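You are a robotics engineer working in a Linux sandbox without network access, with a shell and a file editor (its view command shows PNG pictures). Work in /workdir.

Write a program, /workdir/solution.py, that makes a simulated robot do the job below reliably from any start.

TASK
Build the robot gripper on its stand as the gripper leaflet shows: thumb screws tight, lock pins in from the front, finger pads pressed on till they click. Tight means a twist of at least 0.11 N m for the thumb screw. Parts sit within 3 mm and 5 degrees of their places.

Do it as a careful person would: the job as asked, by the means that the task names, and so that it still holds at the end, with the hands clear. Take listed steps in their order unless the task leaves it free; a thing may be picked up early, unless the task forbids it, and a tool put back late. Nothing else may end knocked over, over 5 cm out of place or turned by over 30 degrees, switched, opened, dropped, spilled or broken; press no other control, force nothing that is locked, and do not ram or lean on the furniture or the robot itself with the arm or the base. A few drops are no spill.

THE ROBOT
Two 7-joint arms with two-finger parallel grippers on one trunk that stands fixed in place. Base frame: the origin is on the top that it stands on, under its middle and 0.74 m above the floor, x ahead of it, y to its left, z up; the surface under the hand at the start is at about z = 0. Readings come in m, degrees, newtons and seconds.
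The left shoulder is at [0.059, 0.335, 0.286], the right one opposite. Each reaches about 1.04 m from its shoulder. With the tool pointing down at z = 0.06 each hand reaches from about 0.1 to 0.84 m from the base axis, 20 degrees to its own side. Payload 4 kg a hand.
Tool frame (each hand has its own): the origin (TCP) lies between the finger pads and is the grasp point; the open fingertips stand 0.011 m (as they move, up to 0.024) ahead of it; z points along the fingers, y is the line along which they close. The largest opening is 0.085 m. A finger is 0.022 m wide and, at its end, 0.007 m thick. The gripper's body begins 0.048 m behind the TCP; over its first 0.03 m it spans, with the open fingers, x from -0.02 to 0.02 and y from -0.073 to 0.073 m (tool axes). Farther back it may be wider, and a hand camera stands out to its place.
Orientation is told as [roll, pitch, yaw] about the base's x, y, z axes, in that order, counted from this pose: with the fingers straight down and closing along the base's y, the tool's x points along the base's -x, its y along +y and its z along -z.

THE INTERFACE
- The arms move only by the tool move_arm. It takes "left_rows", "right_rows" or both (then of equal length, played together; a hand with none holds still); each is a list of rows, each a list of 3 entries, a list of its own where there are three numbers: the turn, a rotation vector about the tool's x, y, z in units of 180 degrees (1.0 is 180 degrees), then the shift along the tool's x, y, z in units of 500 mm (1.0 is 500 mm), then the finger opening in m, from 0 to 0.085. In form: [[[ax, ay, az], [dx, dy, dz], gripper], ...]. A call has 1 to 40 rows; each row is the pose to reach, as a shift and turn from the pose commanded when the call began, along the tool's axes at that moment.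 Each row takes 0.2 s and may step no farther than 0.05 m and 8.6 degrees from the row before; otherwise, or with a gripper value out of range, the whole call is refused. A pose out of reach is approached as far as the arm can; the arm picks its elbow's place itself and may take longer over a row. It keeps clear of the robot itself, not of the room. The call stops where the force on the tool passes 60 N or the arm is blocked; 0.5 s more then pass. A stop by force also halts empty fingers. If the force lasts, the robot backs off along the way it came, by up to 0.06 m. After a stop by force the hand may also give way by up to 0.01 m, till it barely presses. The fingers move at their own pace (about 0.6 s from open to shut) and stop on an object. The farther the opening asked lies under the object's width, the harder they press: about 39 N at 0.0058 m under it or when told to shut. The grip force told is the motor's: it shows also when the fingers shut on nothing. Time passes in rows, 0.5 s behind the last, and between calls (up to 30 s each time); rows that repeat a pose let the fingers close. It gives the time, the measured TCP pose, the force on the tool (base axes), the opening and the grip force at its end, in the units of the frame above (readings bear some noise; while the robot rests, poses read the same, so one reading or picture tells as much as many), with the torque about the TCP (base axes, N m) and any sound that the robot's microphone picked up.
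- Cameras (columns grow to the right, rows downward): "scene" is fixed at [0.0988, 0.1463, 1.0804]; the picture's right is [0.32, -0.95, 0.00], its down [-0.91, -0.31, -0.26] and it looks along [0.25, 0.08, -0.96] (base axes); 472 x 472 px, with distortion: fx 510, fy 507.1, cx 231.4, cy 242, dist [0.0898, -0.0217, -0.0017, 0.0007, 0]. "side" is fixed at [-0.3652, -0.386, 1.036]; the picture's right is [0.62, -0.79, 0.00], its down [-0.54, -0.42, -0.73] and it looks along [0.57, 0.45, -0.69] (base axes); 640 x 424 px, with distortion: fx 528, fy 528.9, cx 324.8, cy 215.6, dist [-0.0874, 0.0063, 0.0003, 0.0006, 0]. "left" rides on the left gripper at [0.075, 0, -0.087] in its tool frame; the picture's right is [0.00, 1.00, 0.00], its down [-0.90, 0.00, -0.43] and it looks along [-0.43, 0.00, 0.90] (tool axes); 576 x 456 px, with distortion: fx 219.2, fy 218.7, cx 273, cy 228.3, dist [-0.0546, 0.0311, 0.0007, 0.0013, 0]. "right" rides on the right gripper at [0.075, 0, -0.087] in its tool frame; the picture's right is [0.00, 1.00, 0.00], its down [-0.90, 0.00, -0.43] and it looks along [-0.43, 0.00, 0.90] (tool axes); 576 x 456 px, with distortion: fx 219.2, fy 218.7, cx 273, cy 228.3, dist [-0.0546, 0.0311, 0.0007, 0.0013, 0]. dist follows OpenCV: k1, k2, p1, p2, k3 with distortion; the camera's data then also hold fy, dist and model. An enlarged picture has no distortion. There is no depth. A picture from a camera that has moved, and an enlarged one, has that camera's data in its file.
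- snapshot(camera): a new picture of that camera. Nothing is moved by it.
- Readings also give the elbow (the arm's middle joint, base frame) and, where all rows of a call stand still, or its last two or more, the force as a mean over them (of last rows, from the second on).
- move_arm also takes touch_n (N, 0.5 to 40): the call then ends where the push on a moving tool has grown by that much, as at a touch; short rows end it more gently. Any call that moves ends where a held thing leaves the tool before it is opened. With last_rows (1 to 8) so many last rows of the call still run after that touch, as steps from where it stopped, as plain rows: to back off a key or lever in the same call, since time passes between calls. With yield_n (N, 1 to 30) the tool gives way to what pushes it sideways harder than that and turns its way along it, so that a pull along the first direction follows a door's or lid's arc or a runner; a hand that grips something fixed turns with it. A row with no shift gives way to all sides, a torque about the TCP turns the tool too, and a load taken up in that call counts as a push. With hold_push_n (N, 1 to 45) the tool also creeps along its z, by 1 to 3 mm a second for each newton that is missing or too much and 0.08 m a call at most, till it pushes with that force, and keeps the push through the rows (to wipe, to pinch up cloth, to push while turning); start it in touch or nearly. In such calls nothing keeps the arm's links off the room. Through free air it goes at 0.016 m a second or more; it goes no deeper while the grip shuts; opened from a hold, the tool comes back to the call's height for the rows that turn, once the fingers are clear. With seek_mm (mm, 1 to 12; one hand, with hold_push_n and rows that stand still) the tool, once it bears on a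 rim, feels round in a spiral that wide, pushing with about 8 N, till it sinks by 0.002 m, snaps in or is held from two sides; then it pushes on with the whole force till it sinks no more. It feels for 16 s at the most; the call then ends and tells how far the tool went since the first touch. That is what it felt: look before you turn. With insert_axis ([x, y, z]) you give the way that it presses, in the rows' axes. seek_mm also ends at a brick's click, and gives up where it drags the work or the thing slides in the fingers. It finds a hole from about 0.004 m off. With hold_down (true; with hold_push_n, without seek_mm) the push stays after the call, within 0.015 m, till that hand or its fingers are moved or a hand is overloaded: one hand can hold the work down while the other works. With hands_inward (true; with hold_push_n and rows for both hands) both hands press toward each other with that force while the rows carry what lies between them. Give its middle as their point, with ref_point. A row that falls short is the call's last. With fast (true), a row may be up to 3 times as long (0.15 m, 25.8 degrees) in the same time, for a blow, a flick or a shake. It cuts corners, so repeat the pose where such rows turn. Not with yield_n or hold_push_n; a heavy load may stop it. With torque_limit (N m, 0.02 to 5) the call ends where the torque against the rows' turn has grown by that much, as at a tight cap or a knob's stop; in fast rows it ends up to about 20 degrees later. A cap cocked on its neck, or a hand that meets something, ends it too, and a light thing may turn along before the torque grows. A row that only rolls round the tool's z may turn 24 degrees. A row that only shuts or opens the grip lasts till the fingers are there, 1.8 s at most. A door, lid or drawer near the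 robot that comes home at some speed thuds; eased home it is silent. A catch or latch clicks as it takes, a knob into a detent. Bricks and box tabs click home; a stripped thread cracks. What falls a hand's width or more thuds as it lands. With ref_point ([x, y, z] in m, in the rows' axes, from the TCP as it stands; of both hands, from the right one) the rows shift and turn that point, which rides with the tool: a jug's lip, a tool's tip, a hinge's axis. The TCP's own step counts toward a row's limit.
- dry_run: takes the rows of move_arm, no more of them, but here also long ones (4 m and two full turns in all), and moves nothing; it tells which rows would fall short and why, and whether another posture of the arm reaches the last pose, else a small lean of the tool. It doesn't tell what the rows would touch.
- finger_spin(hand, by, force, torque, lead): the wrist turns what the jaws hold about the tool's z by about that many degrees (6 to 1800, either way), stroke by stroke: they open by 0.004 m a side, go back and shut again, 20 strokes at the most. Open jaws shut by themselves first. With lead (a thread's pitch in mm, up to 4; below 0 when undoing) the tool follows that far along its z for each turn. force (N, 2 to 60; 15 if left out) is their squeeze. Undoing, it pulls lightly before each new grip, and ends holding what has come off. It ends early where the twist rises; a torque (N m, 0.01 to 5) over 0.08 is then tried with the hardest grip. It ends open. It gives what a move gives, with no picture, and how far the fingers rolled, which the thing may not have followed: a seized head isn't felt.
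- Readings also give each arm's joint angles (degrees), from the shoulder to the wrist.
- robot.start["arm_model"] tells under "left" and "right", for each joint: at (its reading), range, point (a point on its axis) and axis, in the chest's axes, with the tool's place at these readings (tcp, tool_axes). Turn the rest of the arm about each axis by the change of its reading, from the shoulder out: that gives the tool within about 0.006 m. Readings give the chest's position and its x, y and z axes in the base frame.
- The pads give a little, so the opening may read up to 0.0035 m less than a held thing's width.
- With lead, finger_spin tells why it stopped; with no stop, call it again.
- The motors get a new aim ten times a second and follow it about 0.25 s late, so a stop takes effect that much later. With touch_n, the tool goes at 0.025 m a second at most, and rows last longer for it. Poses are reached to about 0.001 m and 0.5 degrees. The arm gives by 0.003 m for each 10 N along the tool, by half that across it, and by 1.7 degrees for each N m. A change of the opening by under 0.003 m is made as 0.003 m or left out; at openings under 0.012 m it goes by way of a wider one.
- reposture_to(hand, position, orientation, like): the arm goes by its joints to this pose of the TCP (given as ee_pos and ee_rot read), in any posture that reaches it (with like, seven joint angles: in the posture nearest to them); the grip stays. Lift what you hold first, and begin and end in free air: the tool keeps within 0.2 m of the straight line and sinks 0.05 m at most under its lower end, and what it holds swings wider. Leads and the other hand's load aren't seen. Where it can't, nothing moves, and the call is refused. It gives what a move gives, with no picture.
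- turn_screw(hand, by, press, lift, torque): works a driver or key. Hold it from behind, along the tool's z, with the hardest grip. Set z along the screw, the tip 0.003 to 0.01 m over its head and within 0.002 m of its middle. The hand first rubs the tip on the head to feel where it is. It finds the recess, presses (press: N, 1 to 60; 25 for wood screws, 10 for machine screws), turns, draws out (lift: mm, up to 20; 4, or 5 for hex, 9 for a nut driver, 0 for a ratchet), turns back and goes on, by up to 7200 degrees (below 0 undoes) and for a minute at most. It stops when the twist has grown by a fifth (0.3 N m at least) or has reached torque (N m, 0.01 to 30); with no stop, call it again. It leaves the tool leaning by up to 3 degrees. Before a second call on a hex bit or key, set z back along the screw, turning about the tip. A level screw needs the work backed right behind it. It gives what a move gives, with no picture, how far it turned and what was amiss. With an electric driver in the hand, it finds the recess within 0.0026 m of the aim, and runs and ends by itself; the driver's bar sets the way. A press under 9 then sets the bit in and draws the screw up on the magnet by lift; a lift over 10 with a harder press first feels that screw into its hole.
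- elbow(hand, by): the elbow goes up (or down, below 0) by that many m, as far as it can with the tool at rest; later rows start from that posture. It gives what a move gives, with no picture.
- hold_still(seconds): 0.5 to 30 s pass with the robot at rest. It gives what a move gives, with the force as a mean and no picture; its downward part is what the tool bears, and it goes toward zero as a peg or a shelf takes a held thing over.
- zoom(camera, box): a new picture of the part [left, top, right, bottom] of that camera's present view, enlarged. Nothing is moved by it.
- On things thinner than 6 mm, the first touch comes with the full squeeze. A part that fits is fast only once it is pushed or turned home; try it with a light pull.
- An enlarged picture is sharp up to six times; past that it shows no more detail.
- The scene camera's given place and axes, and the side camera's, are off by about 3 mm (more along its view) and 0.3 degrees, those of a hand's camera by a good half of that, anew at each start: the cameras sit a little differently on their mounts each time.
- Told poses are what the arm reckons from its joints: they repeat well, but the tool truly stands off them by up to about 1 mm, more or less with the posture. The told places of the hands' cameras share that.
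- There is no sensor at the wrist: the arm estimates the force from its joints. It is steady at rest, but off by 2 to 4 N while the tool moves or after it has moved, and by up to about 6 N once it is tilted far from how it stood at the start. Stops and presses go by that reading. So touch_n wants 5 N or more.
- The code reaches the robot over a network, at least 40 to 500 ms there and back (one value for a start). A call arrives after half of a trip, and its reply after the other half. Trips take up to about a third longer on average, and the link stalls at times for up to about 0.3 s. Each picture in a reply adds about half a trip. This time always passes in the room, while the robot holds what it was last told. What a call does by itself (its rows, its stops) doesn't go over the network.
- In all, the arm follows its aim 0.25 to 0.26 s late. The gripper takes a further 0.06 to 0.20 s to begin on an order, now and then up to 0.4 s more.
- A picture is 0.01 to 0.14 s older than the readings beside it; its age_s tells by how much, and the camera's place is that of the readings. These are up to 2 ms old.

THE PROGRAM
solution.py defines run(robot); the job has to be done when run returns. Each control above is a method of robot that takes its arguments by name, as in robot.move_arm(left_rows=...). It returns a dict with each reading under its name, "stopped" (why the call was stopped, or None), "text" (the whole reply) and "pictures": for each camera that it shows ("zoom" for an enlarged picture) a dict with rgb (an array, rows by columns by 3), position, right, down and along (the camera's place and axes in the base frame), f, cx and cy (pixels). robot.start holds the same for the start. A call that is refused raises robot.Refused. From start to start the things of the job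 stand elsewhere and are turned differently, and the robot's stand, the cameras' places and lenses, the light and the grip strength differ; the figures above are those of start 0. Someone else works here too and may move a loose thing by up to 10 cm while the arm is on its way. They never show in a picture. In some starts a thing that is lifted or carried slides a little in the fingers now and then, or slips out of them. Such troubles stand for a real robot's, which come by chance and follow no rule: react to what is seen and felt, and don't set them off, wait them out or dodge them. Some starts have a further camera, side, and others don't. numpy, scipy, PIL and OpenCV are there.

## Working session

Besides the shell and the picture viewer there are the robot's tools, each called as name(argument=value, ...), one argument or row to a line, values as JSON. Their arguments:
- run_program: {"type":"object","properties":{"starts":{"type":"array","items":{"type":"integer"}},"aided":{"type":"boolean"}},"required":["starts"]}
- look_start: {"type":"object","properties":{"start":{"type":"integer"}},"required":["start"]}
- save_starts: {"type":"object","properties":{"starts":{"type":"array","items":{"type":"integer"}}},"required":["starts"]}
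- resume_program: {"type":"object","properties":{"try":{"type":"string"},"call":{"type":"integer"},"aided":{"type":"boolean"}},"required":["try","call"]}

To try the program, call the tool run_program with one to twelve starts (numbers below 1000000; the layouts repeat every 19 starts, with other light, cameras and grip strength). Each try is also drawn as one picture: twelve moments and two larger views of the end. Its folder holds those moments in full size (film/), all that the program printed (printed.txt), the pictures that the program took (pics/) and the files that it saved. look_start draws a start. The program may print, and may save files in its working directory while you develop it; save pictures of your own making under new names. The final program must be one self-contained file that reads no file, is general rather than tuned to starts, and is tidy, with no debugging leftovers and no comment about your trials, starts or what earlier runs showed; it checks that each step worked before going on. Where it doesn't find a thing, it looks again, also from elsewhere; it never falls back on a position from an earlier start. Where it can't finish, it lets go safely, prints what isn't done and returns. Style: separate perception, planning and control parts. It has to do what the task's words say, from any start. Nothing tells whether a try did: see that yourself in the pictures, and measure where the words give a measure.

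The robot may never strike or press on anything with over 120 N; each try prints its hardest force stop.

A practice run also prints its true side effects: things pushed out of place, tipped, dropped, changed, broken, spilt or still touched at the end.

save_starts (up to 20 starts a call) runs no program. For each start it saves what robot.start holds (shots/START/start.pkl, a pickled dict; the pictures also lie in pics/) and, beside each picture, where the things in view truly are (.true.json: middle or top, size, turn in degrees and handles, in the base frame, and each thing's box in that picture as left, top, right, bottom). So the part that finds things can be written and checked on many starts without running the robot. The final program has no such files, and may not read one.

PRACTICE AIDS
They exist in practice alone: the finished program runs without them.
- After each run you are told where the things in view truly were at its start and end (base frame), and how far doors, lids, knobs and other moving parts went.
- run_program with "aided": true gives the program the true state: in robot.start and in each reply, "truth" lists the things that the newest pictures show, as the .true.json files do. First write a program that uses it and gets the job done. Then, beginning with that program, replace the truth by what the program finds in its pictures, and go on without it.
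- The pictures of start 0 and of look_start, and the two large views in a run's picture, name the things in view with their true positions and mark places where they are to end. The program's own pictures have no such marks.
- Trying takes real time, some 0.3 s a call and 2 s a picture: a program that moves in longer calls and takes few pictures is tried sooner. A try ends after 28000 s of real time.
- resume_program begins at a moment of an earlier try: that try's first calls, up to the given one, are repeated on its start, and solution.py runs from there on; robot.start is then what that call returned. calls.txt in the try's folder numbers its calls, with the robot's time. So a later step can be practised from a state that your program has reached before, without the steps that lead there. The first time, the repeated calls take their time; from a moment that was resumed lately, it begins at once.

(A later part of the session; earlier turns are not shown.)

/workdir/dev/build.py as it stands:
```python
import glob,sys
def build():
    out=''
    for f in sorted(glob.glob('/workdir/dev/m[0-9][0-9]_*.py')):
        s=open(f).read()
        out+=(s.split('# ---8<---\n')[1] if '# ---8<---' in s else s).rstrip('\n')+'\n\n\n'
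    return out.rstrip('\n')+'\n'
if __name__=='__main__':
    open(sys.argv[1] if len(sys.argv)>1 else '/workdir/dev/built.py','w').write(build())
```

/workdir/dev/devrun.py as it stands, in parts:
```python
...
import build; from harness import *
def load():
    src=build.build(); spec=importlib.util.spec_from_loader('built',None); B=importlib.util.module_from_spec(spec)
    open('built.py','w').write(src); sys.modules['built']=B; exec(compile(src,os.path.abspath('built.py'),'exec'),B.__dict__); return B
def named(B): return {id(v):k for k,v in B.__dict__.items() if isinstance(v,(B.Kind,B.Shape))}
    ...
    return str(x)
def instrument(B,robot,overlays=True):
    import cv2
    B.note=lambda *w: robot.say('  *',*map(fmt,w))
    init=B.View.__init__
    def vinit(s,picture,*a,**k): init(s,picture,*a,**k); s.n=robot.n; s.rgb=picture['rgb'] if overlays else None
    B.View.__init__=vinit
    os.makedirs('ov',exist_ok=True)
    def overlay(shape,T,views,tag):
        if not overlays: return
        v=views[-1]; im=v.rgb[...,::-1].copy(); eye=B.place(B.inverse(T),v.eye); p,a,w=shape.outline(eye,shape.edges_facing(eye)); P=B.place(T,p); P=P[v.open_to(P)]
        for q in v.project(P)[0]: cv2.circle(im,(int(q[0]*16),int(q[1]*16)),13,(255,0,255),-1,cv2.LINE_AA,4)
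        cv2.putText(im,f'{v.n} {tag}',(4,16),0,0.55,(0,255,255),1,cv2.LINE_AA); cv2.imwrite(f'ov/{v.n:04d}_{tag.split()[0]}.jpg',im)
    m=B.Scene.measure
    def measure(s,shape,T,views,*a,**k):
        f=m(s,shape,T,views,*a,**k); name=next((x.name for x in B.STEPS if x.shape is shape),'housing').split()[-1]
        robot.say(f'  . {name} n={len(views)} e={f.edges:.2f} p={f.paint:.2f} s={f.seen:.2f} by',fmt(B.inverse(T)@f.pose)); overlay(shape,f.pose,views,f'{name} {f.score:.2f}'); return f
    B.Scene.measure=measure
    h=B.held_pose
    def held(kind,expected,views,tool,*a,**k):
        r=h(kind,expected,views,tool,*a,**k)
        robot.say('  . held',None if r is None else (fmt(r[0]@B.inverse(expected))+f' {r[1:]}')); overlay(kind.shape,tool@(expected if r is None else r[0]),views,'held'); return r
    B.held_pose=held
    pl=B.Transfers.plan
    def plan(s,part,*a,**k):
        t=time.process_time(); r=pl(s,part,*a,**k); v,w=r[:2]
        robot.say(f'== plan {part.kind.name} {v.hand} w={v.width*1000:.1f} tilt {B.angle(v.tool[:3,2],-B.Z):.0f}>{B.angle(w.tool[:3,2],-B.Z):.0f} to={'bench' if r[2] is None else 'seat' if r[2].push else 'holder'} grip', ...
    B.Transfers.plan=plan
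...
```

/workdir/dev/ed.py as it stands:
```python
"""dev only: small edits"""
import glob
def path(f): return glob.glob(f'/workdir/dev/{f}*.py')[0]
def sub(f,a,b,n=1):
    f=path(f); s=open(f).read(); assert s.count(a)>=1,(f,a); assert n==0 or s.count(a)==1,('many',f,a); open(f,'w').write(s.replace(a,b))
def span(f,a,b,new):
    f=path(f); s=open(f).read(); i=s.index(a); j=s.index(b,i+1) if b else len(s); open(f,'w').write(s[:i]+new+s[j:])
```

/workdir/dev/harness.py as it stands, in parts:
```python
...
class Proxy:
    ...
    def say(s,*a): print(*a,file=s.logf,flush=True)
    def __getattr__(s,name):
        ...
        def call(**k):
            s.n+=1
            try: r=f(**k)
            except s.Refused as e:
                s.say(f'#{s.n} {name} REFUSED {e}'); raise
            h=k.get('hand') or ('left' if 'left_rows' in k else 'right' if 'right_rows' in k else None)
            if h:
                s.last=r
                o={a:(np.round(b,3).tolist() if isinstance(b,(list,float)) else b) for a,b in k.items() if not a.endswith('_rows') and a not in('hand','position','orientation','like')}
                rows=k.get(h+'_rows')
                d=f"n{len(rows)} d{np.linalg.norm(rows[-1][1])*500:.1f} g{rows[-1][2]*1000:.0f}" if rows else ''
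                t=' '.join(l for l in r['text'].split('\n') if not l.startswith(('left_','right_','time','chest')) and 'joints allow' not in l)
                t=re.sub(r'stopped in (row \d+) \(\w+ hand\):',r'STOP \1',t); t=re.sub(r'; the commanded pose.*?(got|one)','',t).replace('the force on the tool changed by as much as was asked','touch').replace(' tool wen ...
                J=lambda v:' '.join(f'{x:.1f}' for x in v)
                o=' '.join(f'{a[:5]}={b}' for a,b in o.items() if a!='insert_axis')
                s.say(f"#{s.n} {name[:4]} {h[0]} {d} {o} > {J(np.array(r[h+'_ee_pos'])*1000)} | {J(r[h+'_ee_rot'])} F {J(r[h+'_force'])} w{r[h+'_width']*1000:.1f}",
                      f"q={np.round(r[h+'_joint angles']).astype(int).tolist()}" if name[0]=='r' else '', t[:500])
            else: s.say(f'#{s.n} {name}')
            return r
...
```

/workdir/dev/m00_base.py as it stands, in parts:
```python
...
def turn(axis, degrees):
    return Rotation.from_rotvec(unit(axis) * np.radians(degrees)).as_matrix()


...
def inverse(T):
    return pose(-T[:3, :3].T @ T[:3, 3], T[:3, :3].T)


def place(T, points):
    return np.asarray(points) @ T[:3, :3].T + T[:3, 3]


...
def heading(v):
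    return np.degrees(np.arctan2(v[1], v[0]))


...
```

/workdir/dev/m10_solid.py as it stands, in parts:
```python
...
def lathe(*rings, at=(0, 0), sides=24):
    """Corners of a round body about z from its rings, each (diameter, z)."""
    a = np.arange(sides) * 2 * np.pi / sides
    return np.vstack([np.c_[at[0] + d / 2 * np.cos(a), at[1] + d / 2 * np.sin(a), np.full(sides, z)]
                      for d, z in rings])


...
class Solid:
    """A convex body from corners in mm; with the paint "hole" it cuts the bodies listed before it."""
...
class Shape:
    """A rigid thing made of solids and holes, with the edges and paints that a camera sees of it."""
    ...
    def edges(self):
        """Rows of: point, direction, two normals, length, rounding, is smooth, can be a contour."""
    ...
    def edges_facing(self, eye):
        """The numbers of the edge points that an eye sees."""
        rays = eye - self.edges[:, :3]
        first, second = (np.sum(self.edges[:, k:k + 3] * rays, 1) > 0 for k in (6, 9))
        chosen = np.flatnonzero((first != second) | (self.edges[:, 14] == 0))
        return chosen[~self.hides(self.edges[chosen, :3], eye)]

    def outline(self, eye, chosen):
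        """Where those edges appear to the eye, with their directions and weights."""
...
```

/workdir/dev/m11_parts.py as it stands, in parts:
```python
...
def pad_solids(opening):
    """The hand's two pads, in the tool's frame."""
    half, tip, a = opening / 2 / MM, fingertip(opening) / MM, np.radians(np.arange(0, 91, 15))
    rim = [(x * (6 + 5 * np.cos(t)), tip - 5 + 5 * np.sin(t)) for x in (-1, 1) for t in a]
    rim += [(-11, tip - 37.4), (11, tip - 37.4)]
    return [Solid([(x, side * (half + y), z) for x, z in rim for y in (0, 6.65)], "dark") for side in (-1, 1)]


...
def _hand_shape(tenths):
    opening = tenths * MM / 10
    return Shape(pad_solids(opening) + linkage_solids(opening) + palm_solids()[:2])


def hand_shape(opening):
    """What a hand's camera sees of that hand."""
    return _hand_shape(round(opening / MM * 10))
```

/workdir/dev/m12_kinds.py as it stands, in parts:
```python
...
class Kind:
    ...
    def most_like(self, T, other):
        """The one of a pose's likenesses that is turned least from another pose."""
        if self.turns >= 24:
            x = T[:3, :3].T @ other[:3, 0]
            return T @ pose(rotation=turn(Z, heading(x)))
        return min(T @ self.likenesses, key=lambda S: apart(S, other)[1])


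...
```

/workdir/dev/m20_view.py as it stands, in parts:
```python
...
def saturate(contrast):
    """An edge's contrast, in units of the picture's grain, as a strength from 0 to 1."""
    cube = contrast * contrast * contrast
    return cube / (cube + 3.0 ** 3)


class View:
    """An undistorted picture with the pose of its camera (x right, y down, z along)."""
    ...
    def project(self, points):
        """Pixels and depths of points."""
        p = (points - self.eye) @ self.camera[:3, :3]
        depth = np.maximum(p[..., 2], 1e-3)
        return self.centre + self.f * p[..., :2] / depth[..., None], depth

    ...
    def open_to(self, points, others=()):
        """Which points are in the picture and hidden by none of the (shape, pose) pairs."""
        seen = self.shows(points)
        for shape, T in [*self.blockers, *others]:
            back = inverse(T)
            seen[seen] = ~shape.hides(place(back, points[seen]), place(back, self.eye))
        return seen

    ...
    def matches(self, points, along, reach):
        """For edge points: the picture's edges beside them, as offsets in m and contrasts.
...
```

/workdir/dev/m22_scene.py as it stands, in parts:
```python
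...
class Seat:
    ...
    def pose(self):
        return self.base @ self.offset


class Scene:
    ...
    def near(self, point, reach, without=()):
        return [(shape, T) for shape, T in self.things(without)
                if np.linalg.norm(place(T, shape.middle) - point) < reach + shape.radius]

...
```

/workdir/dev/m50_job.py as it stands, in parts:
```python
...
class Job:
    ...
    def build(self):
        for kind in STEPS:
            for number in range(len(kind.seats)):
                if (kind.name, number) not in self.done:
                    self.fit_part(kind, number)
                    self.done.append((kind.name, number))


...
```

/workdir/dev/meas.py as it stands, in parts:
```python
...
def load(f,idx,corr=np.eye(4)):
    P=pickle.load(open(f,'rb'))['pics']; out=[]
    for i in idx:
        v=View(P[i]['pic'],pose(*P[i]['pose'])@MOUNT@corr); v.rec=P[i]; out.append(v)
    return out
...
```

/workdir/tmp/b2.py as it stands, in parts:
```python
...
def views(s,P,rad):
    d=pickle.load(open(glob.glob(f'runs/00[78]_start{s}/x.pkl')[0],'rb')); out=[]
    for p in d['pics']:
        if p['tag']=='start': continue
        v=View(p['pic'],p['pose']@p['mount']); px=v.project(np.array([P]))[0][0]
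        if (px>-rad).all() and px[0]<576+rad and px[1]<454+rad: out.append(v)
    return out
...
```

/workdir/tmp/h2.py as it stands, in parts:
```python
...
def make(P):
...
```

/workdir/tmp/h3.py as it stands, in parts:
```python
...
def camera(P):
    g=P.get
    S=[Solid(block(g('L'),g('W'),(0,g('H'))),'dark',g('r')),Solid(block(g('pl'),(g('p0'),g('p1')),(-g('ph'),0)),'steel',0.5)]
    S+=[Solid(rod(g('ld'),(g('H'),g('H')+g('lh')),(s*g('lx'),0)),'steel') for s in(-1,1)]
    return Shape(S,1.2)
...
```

View /workdir/tmp/a.png

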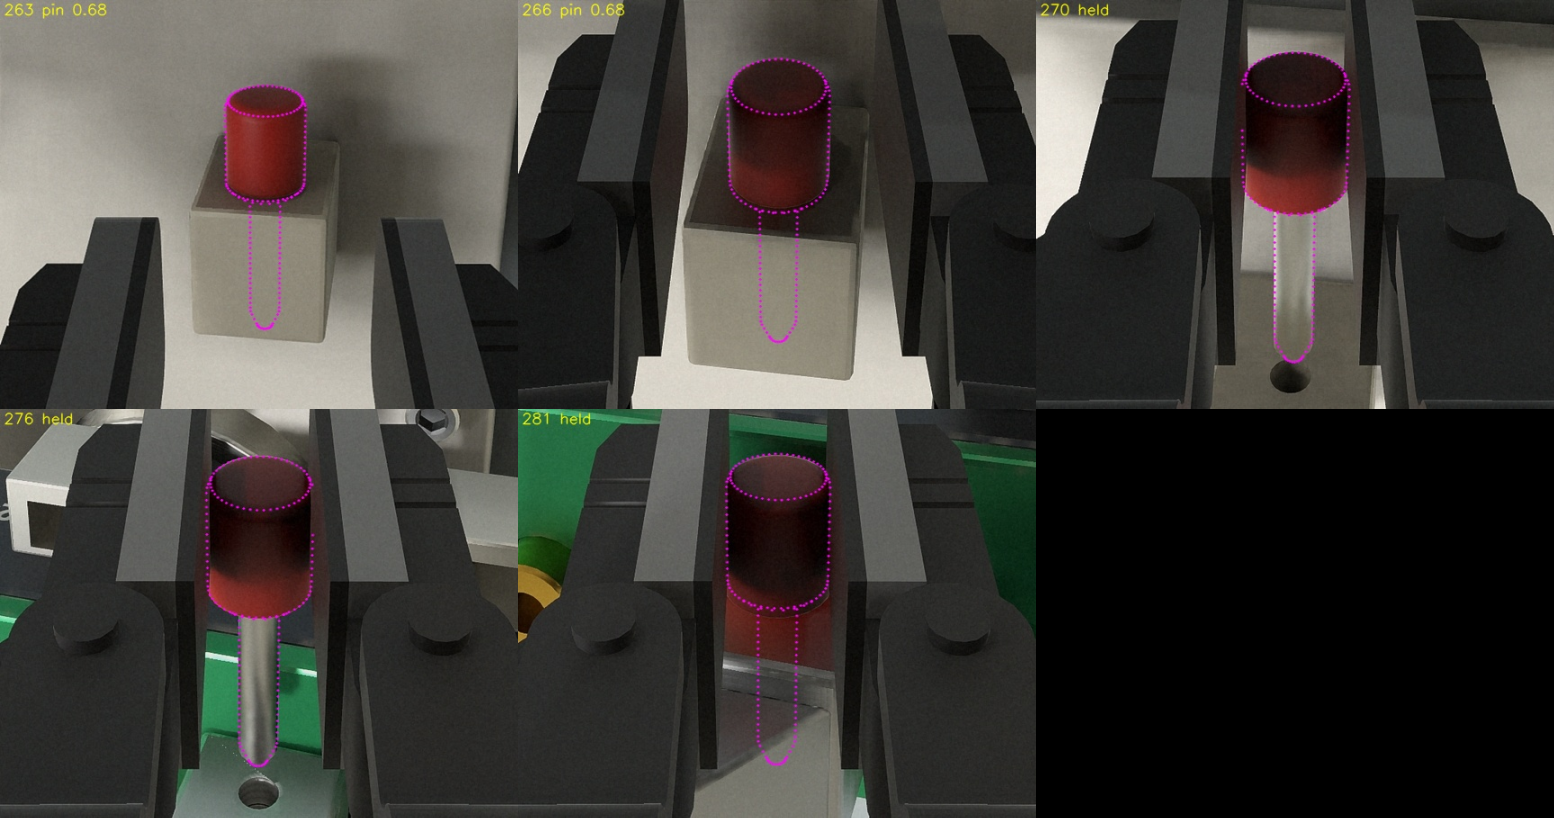

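```bash
cd /workdir; python - <<'E'
import json
t=json.load(open('shots/0/pics/000_scene.true.json'))
for x in (t if isinstance(t,list) else t.get('things',t)): print(x)
E
cat dev/meas.py | head -80; cat runs/013_start0/printed.txt | tail -30
```

```text
{'name': 'jaw rack', 'centre': [0.533, 0.571, 0.018], 'size': [0.072, 0.03, 0.036], 'yaw': 80.0, 'tilt': 0, 'foot_top_z': [0.0, 0.036], 'box': [108, 126, 134, 150]}
{'name': 'gripper finger', 'centre': [0.327, 0.562, 0.042], 'size': [0.033, 0.026, 0.068], 'yaw': -77.0, 'tilt': 0, 'foot_top_z': [0.008, 0.076], 'box': [75, 206, 89, 223]}
{'name': 'lock pin', 'centre': [0.209, 0.519, 0.026], 'size': [0.013, 0.013, 0.043], 'yaw': -77.0, 'tilt': 91, 'foot_top_z': [0.019, 0.033]}
{'name': 'jaw sensor', 'centre': [0.299, 0.375, 0.033], 'size': [0.012, 0.01, 0.049], 'yaw': -77.0, 'tilt': 0, 'foot_top_z': [0.008, 0.057], 'box': [155, 248, 163, 257]}
{'name': 'jaw rack', 'centre': [0.29, 0.257, 0.019], 'size': [0.072, 0.03, 0.036], 'yaw': 115.0, 'tilt': 22, 'foot_top_z': [-0.007, 0.046], 'box': [193, 265, 228, 283]}
{'name': 'gripper finger', 'centre': [0.415, 0.092, 0.042], 'size': [0.033, 0.026, 0.068], 'yaw': 45.0, 'tilt': 0, 'foot_top_z': [0.008, 0.076], 'box': [294, 232, 311, 256]}
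{'name': 'lock pin', 'centre': [0.309, 0.07, 0.026], 'size': [0.013, 0.013, 0.043], 'yaw': -91.0, 'tilt': 91, 'foot_top_z': [0.019, 0.033], 'box': [291, 285, 301, 305]}
{'name': 'jaw sensor', 'centre': [0.363, -0.092, 0.033], 'size': [0.012, 0.01, 0.049], 'yaw': -91.0, 'tilt': 0, 'foot_top_z': [0.008, 0.057], 'box': [375, 290, 386, 299]}
{'name': 'jaw pinion', 'centre': [0.228, 0.676, 0.012], 'size': [0.027, 0.027, 0.024], 'yaw': -72.0, 'tilt': 0, 'foot_top_z': [0.0, 0.024]}
{'name': 'gripper cover', 'centre': [0.428, -0.043, 0.019], 'size': [0.148, 0.054, 0.005], 'yaw': -91.0, 'tilt': 0, 'foot_top_z': [0.016, 0.021], 'box': [326, 238, 401, 283]}
{'name': 'wrist camera', 'centre': [0.223, -0.012, 0.01], 'size': [0.044, 0.02, 0.038], 'yaw': 179.0, 'tilt': 90, 'foot_top_z': [0.0, 0.02], 'box': [310, 335, 334, 359]}
{'name': 'finger pad', 'centre': [0.232, 0.372, 0.019], 'size': [0.015, 0.021, 0.022], 'yaw': -77.0, 'tilt': 0, 'foot_top_z': [0.008, 0.03], 'box': [145, 278, 155, 289]}
{'name': 'thumb screw', 'centre': [0.288, 0.426, 0.027], 'size': [0.02, 0.02, 0.035], 'yaw': 103.0, 'tilt': 0, 'foot_top_z': [0.009, 0.044], 'box': [129, 244, 139, 255]}
{'name': 'finger pad', 'centre': [0.302, -0.098, 0.019], 'size': [0.015, 0.021, 0.022], 'yaw': 65.0, 'tilt': 0, 'foot_top_z': [0.008, 0.03], 'box': [367, 318, 381, 331]}
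{'name': 'thumb screw', 'centre': [0.364, -0.04, 0.027], 'size': [0.02, 0.02, 0.035], 'yaw': 89.0, 'tilt': 0, 'foot_top_z': [0.009, 0.044], 'box': [351, 281, 362, 291]}
{'name': 'right parts board', 'centre': [0.36, -0.01, 0.018], 'size': [0.24, 0.2, 0.036], 'yaw': -91.0, 'tilt': 0, 'foot_top_z': [0.0, 0.036], 'box': [271, 227, 406, 350]}
"""dimension fitting from saved pictures"""
import sys,pickle; sys.path.insert(0,'/workdir/dev')
from old_view import *
np.set_printoptions(precision=2,suppress=True,linewidth=200)
def campose(p): 
    R=np.array([p['right'],p['down'],p['along']]).T; u,_,v=np.linalg.svd(R); return pose(p['position'],u@v)
MOUNT=pose([.07547,.00067,-.0875],Rotation.from_euler('xyz',[-25.5,0,90],degrees=True).as_matrix()@turn(Z,0.07))
def load(f,idx,corr=np.eye(4)):
    P=pickle.load(open(f,'rb'))['pics']; out=[]
    for i in idx:
        v=View(P[i]['pic'],pose(*P[i]['pose'])@MOUNT@corr); v.rec=P[i]; out.append(v)
    return out
def draw(v,items,scale=1.0,crop=None):
    im=cv2.resize(v.rgb[...,::-1],None,fx=scale,fy=scale,interpolation=cv2.INTER_CUBIC).copy()
    for k,(sh,T) in enumerate(items):
        _,p,a,w=sh.outline(place(inverse(T),v.eye)); P=place(T,p); ok=v.open_to(P,[o for o in items if o[1] is not T])
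        px=(v.project(P[ok])[0]+0.5)*scale-0.5
        for q,ww in zip(px,w[ok]): cv2.circle(im,(int(q[0]*16),int(q[1]*16)),14,[(255,0,255),(255,255,0),(0,0,255)][k%3],-1,cv2.LINE_AA,4)
    return im
def mont(ims,out,cols):
    h=max(i.shape[0] for i in ims);w=max(i.shape[1] for i in ims)
    M=np.zeros((h*((len(ims)+cols-1)//cols),w*cols,3),np.uint8)
    for k,i in enumerate(ims): M[k//cols*h:k//cols*h+i.shape[0],k%cols*w:k%cols*w+i.shape[1]]=i
    cv2.imwrite(out,M)
def twist(T,x,c):
    R=Rotation.from_rotvec(x[3:6]).as_matrix(); return pose(c+R@(T[:3,3]-c)+x[:3],R@T[:3,:3])
def fitdims(make,P,free,T,views,sig=(3,3,2,2,1.5,1,1,.7,.5,.4,.3,.25,.2,.2,.2),pv=0.5,mount=None,tilt=0.3,psig=1.0,others=(),verbose=True):
    """make(P)->Shape; pv per-view translation prior in mm; mount: (t mm, r deg) prior to fit shared camera correction"""
    P=dict(P); P0=dict(P); n=len(free); nv=len(views); base=[v.camera.copy() for v in views]
    N=6+n+6+3*nv; acc=np.zeros(N); C=np.eye(4)
    for it,s in enumerate(sig):
        s*=MM; sh=make(P); ds=[]
        use=s<=1.6*MM
        for k in free if use else []:
            for e in (0.002,-0.002,0.0005):
                Q=dict(P); Q[k]+=e; d=make(Q)
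                if len(d.edges)==len(sh.edges): break
            ds.append((d,e))
        c=place(T,sh.middle); H=np.zeros((N,N)); g=np.zeros(N); sc=[];rs=[]
        for iv,v in enumerate(views):
            eye=place(inverse(T),v.eye); ch,p,a,w=sh.outline(eye); W=place(T,p); ok=v.open_to(W,others)
            ch,p,a,w,W=ch[ok],p[ok],a[ok],w[ok],W[ok]
            off,st,way,raw=v.matches(W,a@T[:3,:3].T,3*s)
            k=st*np.sqrt(raw)*np.exp(-0.5*(off/s)**2); tot=k.sum(1); r=(k*off).sum(1)/(tot+1e-9); conf=tot/(tot+0.7)
            J=np.zeros((len(W),N)); J[:,:3]=way; J[:,3:6]=np.cross(W-c,way)
            for i,(d,e) in enumerate(ds):
                if len(d.edges)!=len(sh.edges): continue
                pd=d.outline(eye,ch)[1]; dd=(pd-p)/e
                bad=np.linalg.norm(dd,axis=1)>12*MM
                if bad.any():
                    from scipy.spatial import cKDTree
                    j=cKDTree(d.edges[:,:3]+0.2*MM*(d.edges[:,6:9]+d.edges[:,9:12])).query(sh.edges[ch,:3]+0.2*MM*(sh.edges[ch,6:9]+sh.edges[ch,9:12]))[1]
                    dd=(d.outline(eye,j)[1]-p)/e; dd[np.linalg.norm(dd,axis=1)>12*MM]=0
                J[:,6+i]=np.sum((dd@T[:3,:3].T)*way,1)
            Rc=v.camera[:3,:3]; wc=way@Rc; pc=(W-v.eye)@Rc
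            J[:,6+n:9+n]=-wc; J[:,9+n:12+n]=-np.cross(pc,wc); J[:,12+n+3*iv:15+n+3*iv]=-way
            ww=w*conf/(0.4*MM+s)**2*0.5
            H+=J.T@(J*ww[:,None]); g+=J.T@(ww*r); sc.append((w*(st*np.exp(-0.5*(off/s)**2)).max(1)).sum()/w.sum()); rs.append(np.sqrt((w*conf*r*r).sum()/(w*conf).sum())/MM)
        mt,mr=mount or (1e-4,1e-5)
        pr=np.r_[[20*MM]*3,np.radians([tilt,tilt,20]),[psig]*n,[mt*MM]*3,np.radians([mr]*3),[pv*MM]*(3*nv)]
        x=np.linalg.solve(H+np.diag(pr**-2.),g-acc/pr**2); acc+=x
        T=twist(T,x,c)
        for i,k in enumerate(free): P[k]+=x[6+i]
        C=pose(acc[6+n:9+n],Rotation.from_rotvec(acc[9+n:12+n]).as_matrix())
        for iv,v in enumerate(views): v.camera=shifted(base[iv]@C,acc[12+n+3*iv:15+n+3*iv])
    sd=np.sqrt(np.diag(np.linalg.inv(H+np.diag(pr**-2.))))
    if verbose:
        print('T',T[:3,3]*1000,Rotation.from_matrix(T[:3,:3]).as_euler('xyz',degrees=True)); print('score',np.array(sc),'rms',np.array(rs))
        print('  '.join(f'{k}={P[k]:.2f}({sd[6+i]:.2f})' for i,k in enumerate(free)))
        if mount: print('mount',acc[6+n:9+n]*1000,np.degrees(acc[9+n:12+n]),sd[6+n:9+n]*1000)
        print('per view',(acc[12+n:].reshape(-1,3)*1000).round(1).tolist())
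    return P,T,C
def tri(views,pix):
    A=np.zeros((3,3));b=np.zeros(3)
    for v,p in zip(views,pix):
        d=unit(v.rays(p)); M=np.eye(3)-np.outer(d,d); A+=M;b+=M@v.eye
    return np.linalg.solve(A,b)
0/built.py", line 2050, in put_in
    self.carry(visit)
    ~~~~~~~~~~^^^^^^^
  File "/workdir/runs/013_start0/built.py", line 2005, in carry
    self.shop.bring(visit.hand, visit.loaded_path()[-1], visit.posture, load)
    ~~~~~~~~~~~~~~~^^^^^^^^^^^^^^^^^^^^^^^^^^^^^^^^^^^^^^^^^^^^^^^^^^^^^^^^^^
  File "/workdir/runs/013_start0/built.py", line 1859, in bring
    self.travel(self.arms[hand], posture, T, load)
    ~~~~~~~~~~~^^^^^^^^^^^^^^^^^^^^^^^^^^^^^^^^^^^
  File "/workdir/runs/013_start0/built.py", line 1849, in travel
    arm.reposture(through if T is None or q is not stages[-1] else T, q)
    ~~~~~~~~~~~~~^^^^^^^^^^^^^^^^^^^^^^^^^^^^^^^^^^^^^^^^^^^^^^^^^^^^^^^
  File "/workdir/runs/013_start0/built.py", line 1786, in reposture
    raise Trouble(f"the arm can't take that way ({refusal})") from refusal
built.Trouble: the arm can't take that way (it found no way there; nothing moved)

calls 301 cpu 20
```

```bash
cd /workdir; tail -3 runs/013_start0/calls.txt | cut -c1-400; python - <<'E'
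import sys; sys.path.insert(0,'dev')
from ed import *
s=open('dev/harness.py').read()
s=s.replace("s.say(f'#{s.n} {name} REFUSED {e}'); raise","s.say(f'#{s.n} {name} REFUSED {e}',{a:np.round(b,3).tolist() for a,b in k.items() if a in('position','orientation','like')}); raise")
open('dev/harness.py','w').write(s)
s=open('dev/devrun.py').read()
s=s.replace("def instrument(B,robot,overlays=True):","""def dumper(B,robot):
    import cv2
    names=named(B); os.makedirs('dump',exist_ok=True); count=[0]
    class P(pickle.Pickler):
        def persistent_id(s,o):
            if isinstance(o,B.View): return ('view',o.n)
            if isinstance(o,B.Shape) and id(o) not in names and hasattr(o,'tenths'): return ('hand',o.tenths)
            return names.get(id(o))
    hs=B._hand_shape
    def hand(t): s=hs(t); s.tenths=t; return s
    B._hand_shape=hand
    def dump(tag,views,data):
        for v in views:
            if not os.path.exists(f'dump/view{v.n}.pkl'):
                with open(f'dump/view{v.n}.pkl','wb') as f: P(f).dump((cv2.imencode('.png',v.rgb)[1],v.f,v.centre,v.camera,v.blockers))
        count[0]+=1
        with open(f'dump/{views[-1].n:04d}_{count[0]:04d}_{tag}.pkl','wb') as f: P(f).dump(data)
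    return dump
def undump(B,path):
    import cv2
    d=os.path.dirname(path)
    class U(pickle.Unpickler):
        def persistent_load(s,p):
            if not isinstance(p,tuple): return getattr(B,p)
            if p[0]=='hand': return B._hand_shape(p[1])
            png,f,c,cam,bl=U(open(f'{d}/view{p[1]}.pkl','rb')).load(); rgb=cv2.imdecode(png,1)
            v=B.View({'rgb':rgb,'f':f,'cx':c[0],'cy':c[1]},cam,bl); v.rgb=rgb; v.n=p[1]; return v
    return U(open(path,'rb')).load()
def instrument(B,robot,overlays=True):
    dump=dumper(B,robot) if overlays else lambda *a:None""")
s=s.replace("""overlay(shape,f.pose,views,f'{name} {f.score:.2f}'); return f""","""overlay(shape,f.pose,views,f'{name} {f.score:.2f}')
        dump(name,views,dict(shape=shape,T=T,views=views,args=a[:1],found=f.pose,others=[(x,P) for x,P in s.near(B.place(T,shape.middle),shape.radius+0.08,a[1] if len(a)>1 else ()) if P is not T])); return f""")
s=s.replace("""views,'held'); return r""","""views,'held')
        dump('held_'+kind.name.split()[-1],views,dict(kind=kind,expected=expected,views=views,tool=tool,args=a,result=r)); return r""")
s=s.replace("""def load():
    src=build.build(); spec=importlib.util.spec_from_loader('built',None); B=importlib.util.module_from_spec(spec)
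    open('built.py','w').write(src); sys.modules['built']=B; exec(compile(src,os.path.abspath('built.py'),'exec'),B.__dict__); return B""","""def load(name='built.py'):
    src=build.build(); spec=importlib.util.spec_from_loader('built',None); B=importlib.util.module_from_spec(spec)
    open(name,'w').write(src); sys.modules['built']=B; exec(compile(src,os.path.abspath(name),'exec'),B.__dict__); return B""")
open('dev/devrun.py','w').write(s)
E
cat > solution.py <<'E'
import sys; sys.path.insert(0,'/workdir/dev')
import devrun
def run(robot): devrun.run(robot,resume='/workdir/runs/013_start0/state_258.pkl')
E
```

```text
298 876.8 s move_arm
299 877.2 s zoom
300 879.5 s move_arm
```

resume_program(
  try="013_start0",
  call=258,
)

```text
start 0: the program ran to its end; ended at 881 s after 43 calls; force stops 0; side effects: gripper board tipped; lock pin is still touched; picture: runs/014_start0/film.png
truly, at the start (base frame, m): jaw rack middle [0.533, 0.571, 0.018], turned 80.0 degrees; gripper finger middle [0.327, 0.562, 0.042], turned -77.0 degrees; lock pin middle [0.209, 0.519, 0.026], turned -77.0 degrees; jaw sensor middle [0.299, 0.375, 0.033], turned -77.0 degrees; jaw rack middle [0.29, 0.257, 0.019], turned 115.0 degrees; gripper finger middle [0.415, 0.092, 0.042], turned 45.0 degrees; lock pin middle [0.309, 0.07, 0.026], turned -91.0 degrees; jaw sensor middle [0.363, -0.092, 0.033], turned -91.0 degrees; jaw pinion middle [0.228, 0.676, 0.012], turned -72.0 degrees; gripper cover middle [0.428, -0.043, 0.019], turned -91.0 degrees; wrist camera middle [0.223, -0.012, 0.01], turned 179.0 degrees; finger pad middle [0.232, 0.372, 0.019], turned -77.0 degrees; thumb screw middle [0.288, 0.426, 0.027], turned 103.0 degrees; finger pad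 middle [0.302, -0.098, 0.019], turned 65.0 degrees; thumb screw middle [0.364, -0.04, 0.027], turned 89.0 degrees; right parts board middle [0.36, -0.01, 0.018], turned -91.0 degrees
truly, at the end (base frame, m): jaw rack middle [0.365, 0.253, 0.076], turned 89.0 degrees; gripper finger middle [0.357, 0.232, 0.109], turned 89.0 degrees; lock pin middle [0.176, 0.512, 0.2], turned -78.0 degrees; jaw sensor middle [0.239, 0.428, 0.06], turned -94.0 degrees; jaw rack middle [0.351, 0.266, 0.076], turned -89.0 degrees; gripper finger middle [0.358, 0.288, 0.109], turned -89.0 degrees; lock pin middle [0.351, 0.293, 0.085], turned -90.0 degrees; jaw sensor middle [0.363, -0.092, 0.033], turned -91.0 degrees; jaw pinion middle [0.358, 0.26, 0.07], turned -172.0 degrees; gripper cover middle [0.358, 0.26, 0.073], turned -90.0 degrees; wrist camera middle [0.223, -0.012, 0.01], turned 179.0 degrees; finger pad middle [0.209, 0.36, 0.008], turned -73.0 degrees; thumb screw middle [0.358, 0.324, 0.081], turned 96.0 degrees; finger pad middle [0.302, -0.098, 0.019], turned 65.0 degrees; thumb screw middle [0.358, 0.196, 0.081], turned 141.0 degrees; left parts board middle [0.232, 0.486, 0.122], turned -90.0 degrees
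0/built.py", line 2050, in put_in
    self.carry(visit)
    ~~~~~~~~~~^^^^^^^
  File "/workdir/runs/014_start0/built.py", line 2005, in carry
    self.shop.bring(visit.hand, visit.loaded_path()[-1], visit.posture, load)
    ~~~~~~~~~~~~~~~^^^^^^^^^^^^^^^^^^^^^^^^^^^^^^^^^^^^^^^^^^^^^^^^^^^^^^^^^^
  File "/workdir/runs/014_start0/built.py", line 1859, in bring
    self.travel(self.arms[hand], posture, T, load)
    ~~~~~~~~~~~^^^^^^^^^^^^^^^^^^^^^^^^^^^^^^^^^^^
  File "/workdir/runs/014_start0/built.py", line 1849, in travel
    arm.reposture(through if T is None or q is not stages[-1] else T, q)
    ~~~~~~~~~~~~~^^^^^^^^^^^^^^^^^^^^^^^^^^^^^^^^^^^^^^^^^^^^^^^^^^^^^^^
  File "/workdir/runs/014_start0/built.py", line 1786, in reposture
    raise Trouble(f"the arm can't take that way ({refusal})") from refusal
built.Trouble: the arm can't take that way (it found no way there; nothing moved)

calls 301 cpu 5
```

```bash
cd /workdir; dev/ov 014_start0 292,295,299 3 0.9; ALL=1 W=260 dev/lg 014_start0 "==== lock pin 1" Trace | tail -12
```

```text
  . pin n=2 e=0.81 p=0.87 s=0.51 by <-0.75 0.14 -0.38 | -0.5 -0.4 -0.1>
  . pin n=2 e=0.82 p=0.88 s=0.51 by <-0.05 0.14 0.02 | -0.0 0.1 -0.0>
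#293 move l n1 d29.6 g24  > 185.0 520.9 74.8 | -7.6 0.0 12.6 F 0.2 -0.2 -0.4 w23.5  
#294 move l n8 d30.0 g24 touch=8 > 186.8 516.9 45.1 | -7.5 0.0 12.6 F -0.2 0.0 -0.8 w23.5  
  . pin n=3 e=0.82 p=0.87 s=0.51 by <0.20 -0.23 0.02 | 0.2 0.1 -0.1>
  . pin n=3 e=0.82 p=0.87 s=0.51 by <0.05 -0.16 -0.07 | 0.0 -0.1 -0.0>
#296 move l n1 d0.5 g24  > 186.8 517.1 45.3 | -7.5 0.0 12.6 F -0.3 0.0 -0.8 w23.5  
#297 move l n1 d0.0 g0  > 186.9 517.3 44.3 | -7.5 0.0 12.6 F 0.1 0.0 -0.2 w12.7  
#298 move l n6 d33.0 g0 touch=25 > 154.1 509.4 44.3 | -7.5 0.0 12.9 F 0.5 -0.1 0.0 w12.7  
  . held <-4.05 -0.01 1.54 | 0.0 6.2 -0.1> (True,)
#300 move l n5 d175.2 g0  > 153.8 509.6 220.0 | -7.5 0.2 12.5 F -0.1 -0.1 -3.1 w12.7  
#301 reposture_to REFUSED it found no way there; nothing moved {'position': [0.293, 0.227, 0.22], 'orientation': [-1.249, -0.058, -0.469], 'like': [-59.503, 10.732, -89.47, 123.796, 11.695, 55.983, 144.055]}
```

View /workdir/tmp/a.png

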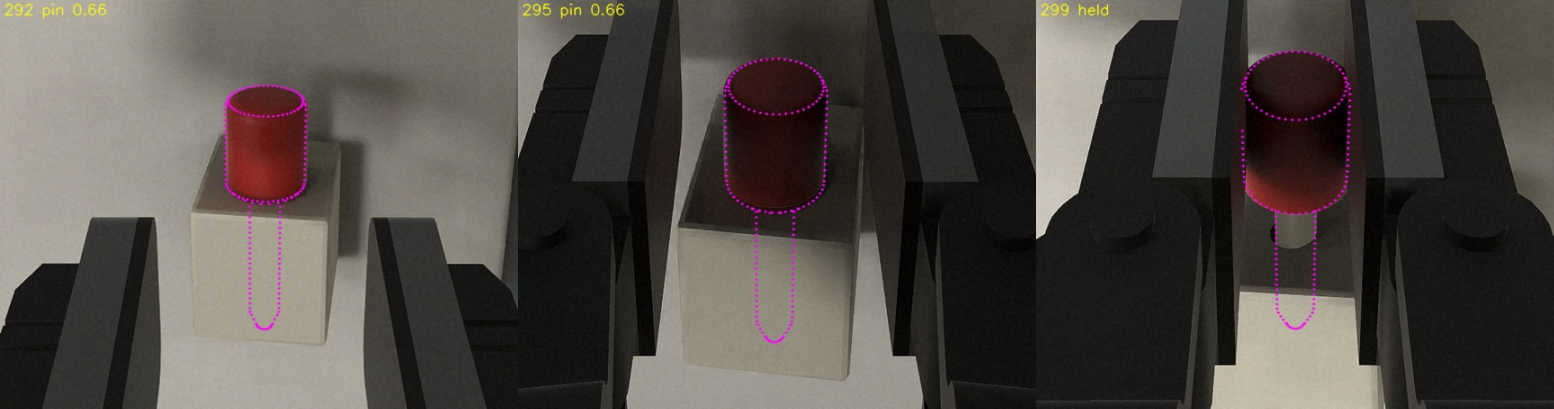

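View /workdir/runs/014_start0/film.png

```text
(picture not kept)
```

```bash
cd /workdir; cat > dev/dims.py <<'E'
"""dev only: dimension fitting from dumped views"""
import sys,glob,copy; sys.path.insert(0,'/workdir/dev')
import devrun,cv2,numpy as np
B=devrun.load('/workdir/tmp/built.py'); globals().update({k:v for k,v in B.__dict__.items() if not k.startswith('__')})
np.set_printoptions(precision=2,suppress=True,linewidth=200)
und=lambda p: devrun.undump(B,p); fmt=devrun.fmt
def moved(v,G):
    w=copy.copy(v); w.camera=G@v.camera; w.eye=w.camera[:3,3]; w.blockers=[(s,G@T) for s,T in v.blockers]; return w
def draw(v,items,scale=1.5):
    im=cv2.resize(v.rgb[...,::-1],None,fx=scale,fy=scale,interpolation=cv2.INTER_CUBIC).copy()
    for k,(sh,T) in enumerate(items):
        e=place(inverse(T),v.eye); p,a,w=sh.outline(e,sh.edges_facing(e)); P=place(T,p); ok=v.open_to(P)
        for q in (v.project(P[ok])[0]+0.5)*scale-0.5: cv2.circle(im,(int(q[0]*16),int(q[1]*16)),14,[(255,0,255),(255,255,0),(0,0,255)][k%3],-1,cv2.LINE_AA,4)
    return im
def mont(ims,cols=3,out='/workdir/tmp/a.png'):
    h=max(i.shape[0] for i in ims);w=max(i.shape[1] for i in ims); cols=min(cols,len(ims))
    M=np.zeros((h*((len(ims)+cols-1)//cols),w*cols,3),np.uint8)
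    for k,i in enumerate(ims): M[k//cols*h:k//cols*h+i.shape[0],k%cols*w:k%cols*w+i.shape[1]]=i
    cv2.imwrite(out,M)
def twist(T,x,c):
    R=Rotation.from_rotvec(x[3:6]).as_matrix(); return pose(c+R@(T[:3,3]-c)+x[:3],R@T[:3,:3])
def fitdims(make,P,free,groups,sig=(1.2,1,.7,.5,.4,.3,.25,.2,.2,.15,.15),pv=0.12,psig=1.0,tilt=3):
    """groups: [(T, views, others)] each with its own pose; dims shared"""
    from scipy.spatial import cKDTree
    P=dict(P); n=len(free); Ts=[g[0] for g in groups]; idx=[]; N=n
    for T,views,_ in groups: idx.append(N); N+=6+3*len(views)
    acc=np.zeros(N); pr=np.full(N,pv*MM); pr[:n]=psig
    for i in idx: pr[i:i+3]=5*MM; pr[i+3:i+6]=np.radians(tilt)
    for s in sig:
        s*=MM; sh=make(P); ds=[]
        for k in free:
            Q=dict(P); Q[k]+=0.002; d=make(Q)
            key=lambda x: x.edges[:,:3]+0.2*MM*(x.edges[:,6:9]+x.edges[:,9:12])
            ds.append((d,cKDTree(key(d)).query(key(sh))[1]))
        H=np.zeros((N,N)); g=np.zeros(N); sc=[]
        for (_,views,others),T,i0 in zip(groups,Ts,idx):
            c=place(T,sh.middle)
            for iv,v in enumerate(views):
                own=slice(i0+6+3*iv,i0+9+3*iv); eye=place(inverse(T),v.eye); ch=sh.edges_facing(eye); ch=ch[v.open_to(place(T,sh.edges[ch,:3]),others)]
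                if len(ch)<6: continue
                p,a,w=sh.outline(eye,ch); W=place(T,p)
                off,raw,way=v.matches(W+acc[own],a@T[:3,:3].T,3*s); st=saturate(raw)
                k=st*np.sqrt(raw)*np.exp(-0.5*(off/s)**2); tot=k.sum(1); r=(k*off).sum(1)/(tot+1e-9); conf=tot/(tot+0.7)
                J=np.zeros((len(W),N)); J[:,i0:i0+3]=way; J[:,i0+3:i0+6]=np.cross(W-c,way); J[:,own]=way
                for i,(d,j) in enumerate(ds):
                    dd=(d.outline(eye,j[ch])[0]-p)/0.002; dd[np.linalg.norm(dd,axis=1)>12*MM]=0
                    J[:,i]=np.sum((dd@T[:3,:3].T)*way,1)
                ww=w*conf/(0.3*MM+s)**2*0.5
                H+=J.T@(J*ww[:,None]); g+=J.T@(ww*r); sc.append((w*(st*np.exp(-0.5*(off/s)**2)).max(1)).sum()/w.sum())
        x=np.linalg.solve(H+np.diag(pr**-2.),g-acc/pr**2); acc+=x
        Ts=[twist(T,x[i:i+6],place(T,sh.middle)) for T,i in zip(Ts,idx)]
        for i,k in enumerate(free): P[k]+=x[i]
    sd=np.sqrt(np.diag(np.linalg.inv(H+np.diag(pr**-2.))))
    print('score',np.mean(sc).round(3)); print('  '.join(f'{k}={P[k]:.2f}({sd[i]:.2f})' for i,k in enumerate(free)))
    return P,Ts
E
ls runs/014_start0/dump | head -50; cat > tmp/d1.py <<'E'
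import sys; sys.path.insert(0,'/workdir/dev')
from dims import *
ims=[]
for f in sorted(glob.glob('/workdir/runs/014_start0/dump/027[06]*held*')):
    d=und(f); v=d['views'][0]
    T=d['tool']@d['expected']
    ims.append(draw(v,[(PIN.shape,T)],2.2)[:, 350:950])
    ims.append(draw(v,[],2.2)[:, 350:950])
mont(ims[:2]+ims[3:],3)
E
python tmp/d1.py
```

```text
0261_0001_pin.pkl
0261_0002_pin.pkl
0263_0003_pin.pkl
0263_0004_pin.pkl
0266_0005_pin.pkl
0266_0006_pin.pkl
0270_0007_held_pin.pkl
0273_0008_held_pin.pkl
0274_0009_finger.pkl
0276_0010_held_pin.pkl
0277_0011_finger.pkl
0281_0012_held_pin.pkl
0286_0013_pin.pkl
0290_0014_pin.pkl
0290_0015_pin.pkl
0292_0016_pin.pkl
0292_0017_pin.pkl
0295_0018_pin.pkl
0295_0019_pin.pkl
0299_0020_held_pin.pkl
view261.pkl
view263.pkl
view266.pkl
view270.pkl
view273.pkl
view274.pkl
view276.pkl
view277.pkl
view281.pkl
view283.pkl
view286.pkl
view290.pkl
view292.pkl
view295.pkl
view299.pkl
```

View /workdir/tmp/a.png

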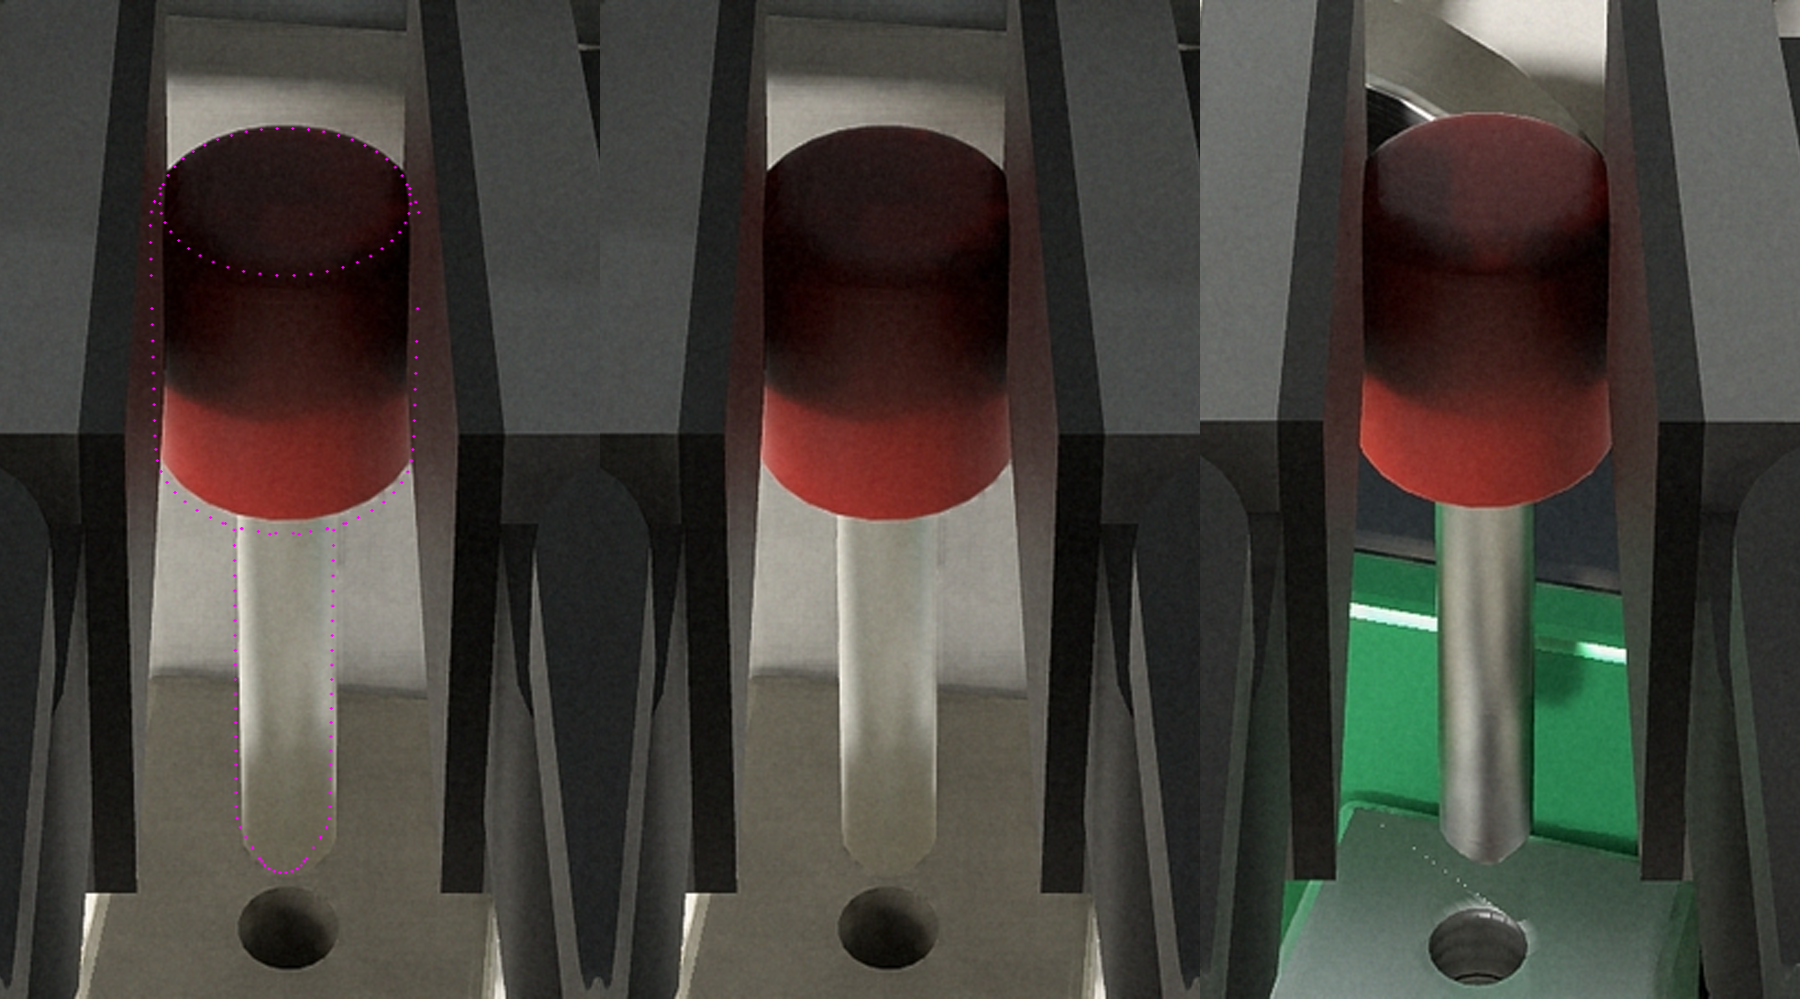

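```bash
cd /workdir; cat > tmp/d1.py <<'E'
import sys; sys.path.insert(0,'/workdir/dev')
from dims import *
D='/workdir/runs/014_start0/dump/'
def make(P): return Shape([Solid(lathe((P['dt'],P['tip']),(P['ds'],P['cone']),(P['ds'],P['z0'])),'steel'),
   Solid(lathe((P['d0'],P['z0']),(P['d'],P['z1']),(P['d'],P['z2']),(P['d3'],P['z3']),(P['d4'],16.1)),'red')],1.0)
P=dict(dt=2.5,tip=-27,ds=5,cone=-24,z0=0,d0=10.8,d=12.8,z1=1.5,z2=14.6,d3=11.9,z3=15.65,d4=9.8)
a=und(D+'0266_0006_pin.pkl'); T=a['found']; views=list(a['views'])
for v in views: v.blockers=v.blockers+[(s,Q) for s,Q in a['others']]
first=None
for f in ('0270_0007','0273_0008','0276_0010'):
    d=und(D+f+'_held_pin.pkl'); v=d['views'][0]
    first=d['expected'] if first is None else first
    v.blockers=[(hand_shape(0.0112),d['tool'])]
    held=d['tool']@first; held=PIN.most_like(held,held)
    lik=pose(rotation=turn(Z,heading((T[:3,:3].T@(und(D+'0270_0007_held_pin.pkl')['tool']@first)[:3,0]))))
    views.append(moved(v,T@lik@inverse(held)))
P,Ts=fitdims(make,P,['dt','tip','ds','cone','d','z1','z2','z3','d3'],[(T,views,[])],pv=0.25)
print(fmt(inverse(T)@Ts[0]))
mont([draw(v,[(make(P),Ts[0])],1.2) for v in views],3)
# the pads' true gap
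d=und(D+'0270_0007_held_pin.pkl'); v=d['views'][0]; v.blockers=[]
fitdims(lambda P:Shape(pad_solids(P['o']*MM),1.0),dict(o=12.7),['o'],[(d['tool'],[v],[])],pv=0.001,tilt=0.01)
E
python tmp/d1.py
```

```text
score 0.697
dt=2.91(0.75)  tip=-27.01(0.50)  ds=5.03(0.15)  cone=-24.52(0.80)  d=12.72(0.16)  z1=1.08(0.26)  z2=14.76(0.27)  z3=15.32(0.42)  d3=11.77(0.87)
<-0.07 -0.77 -0.17 | 1.6 0.4 -0.2>
score 0.631
o=11.78(0.22)
```

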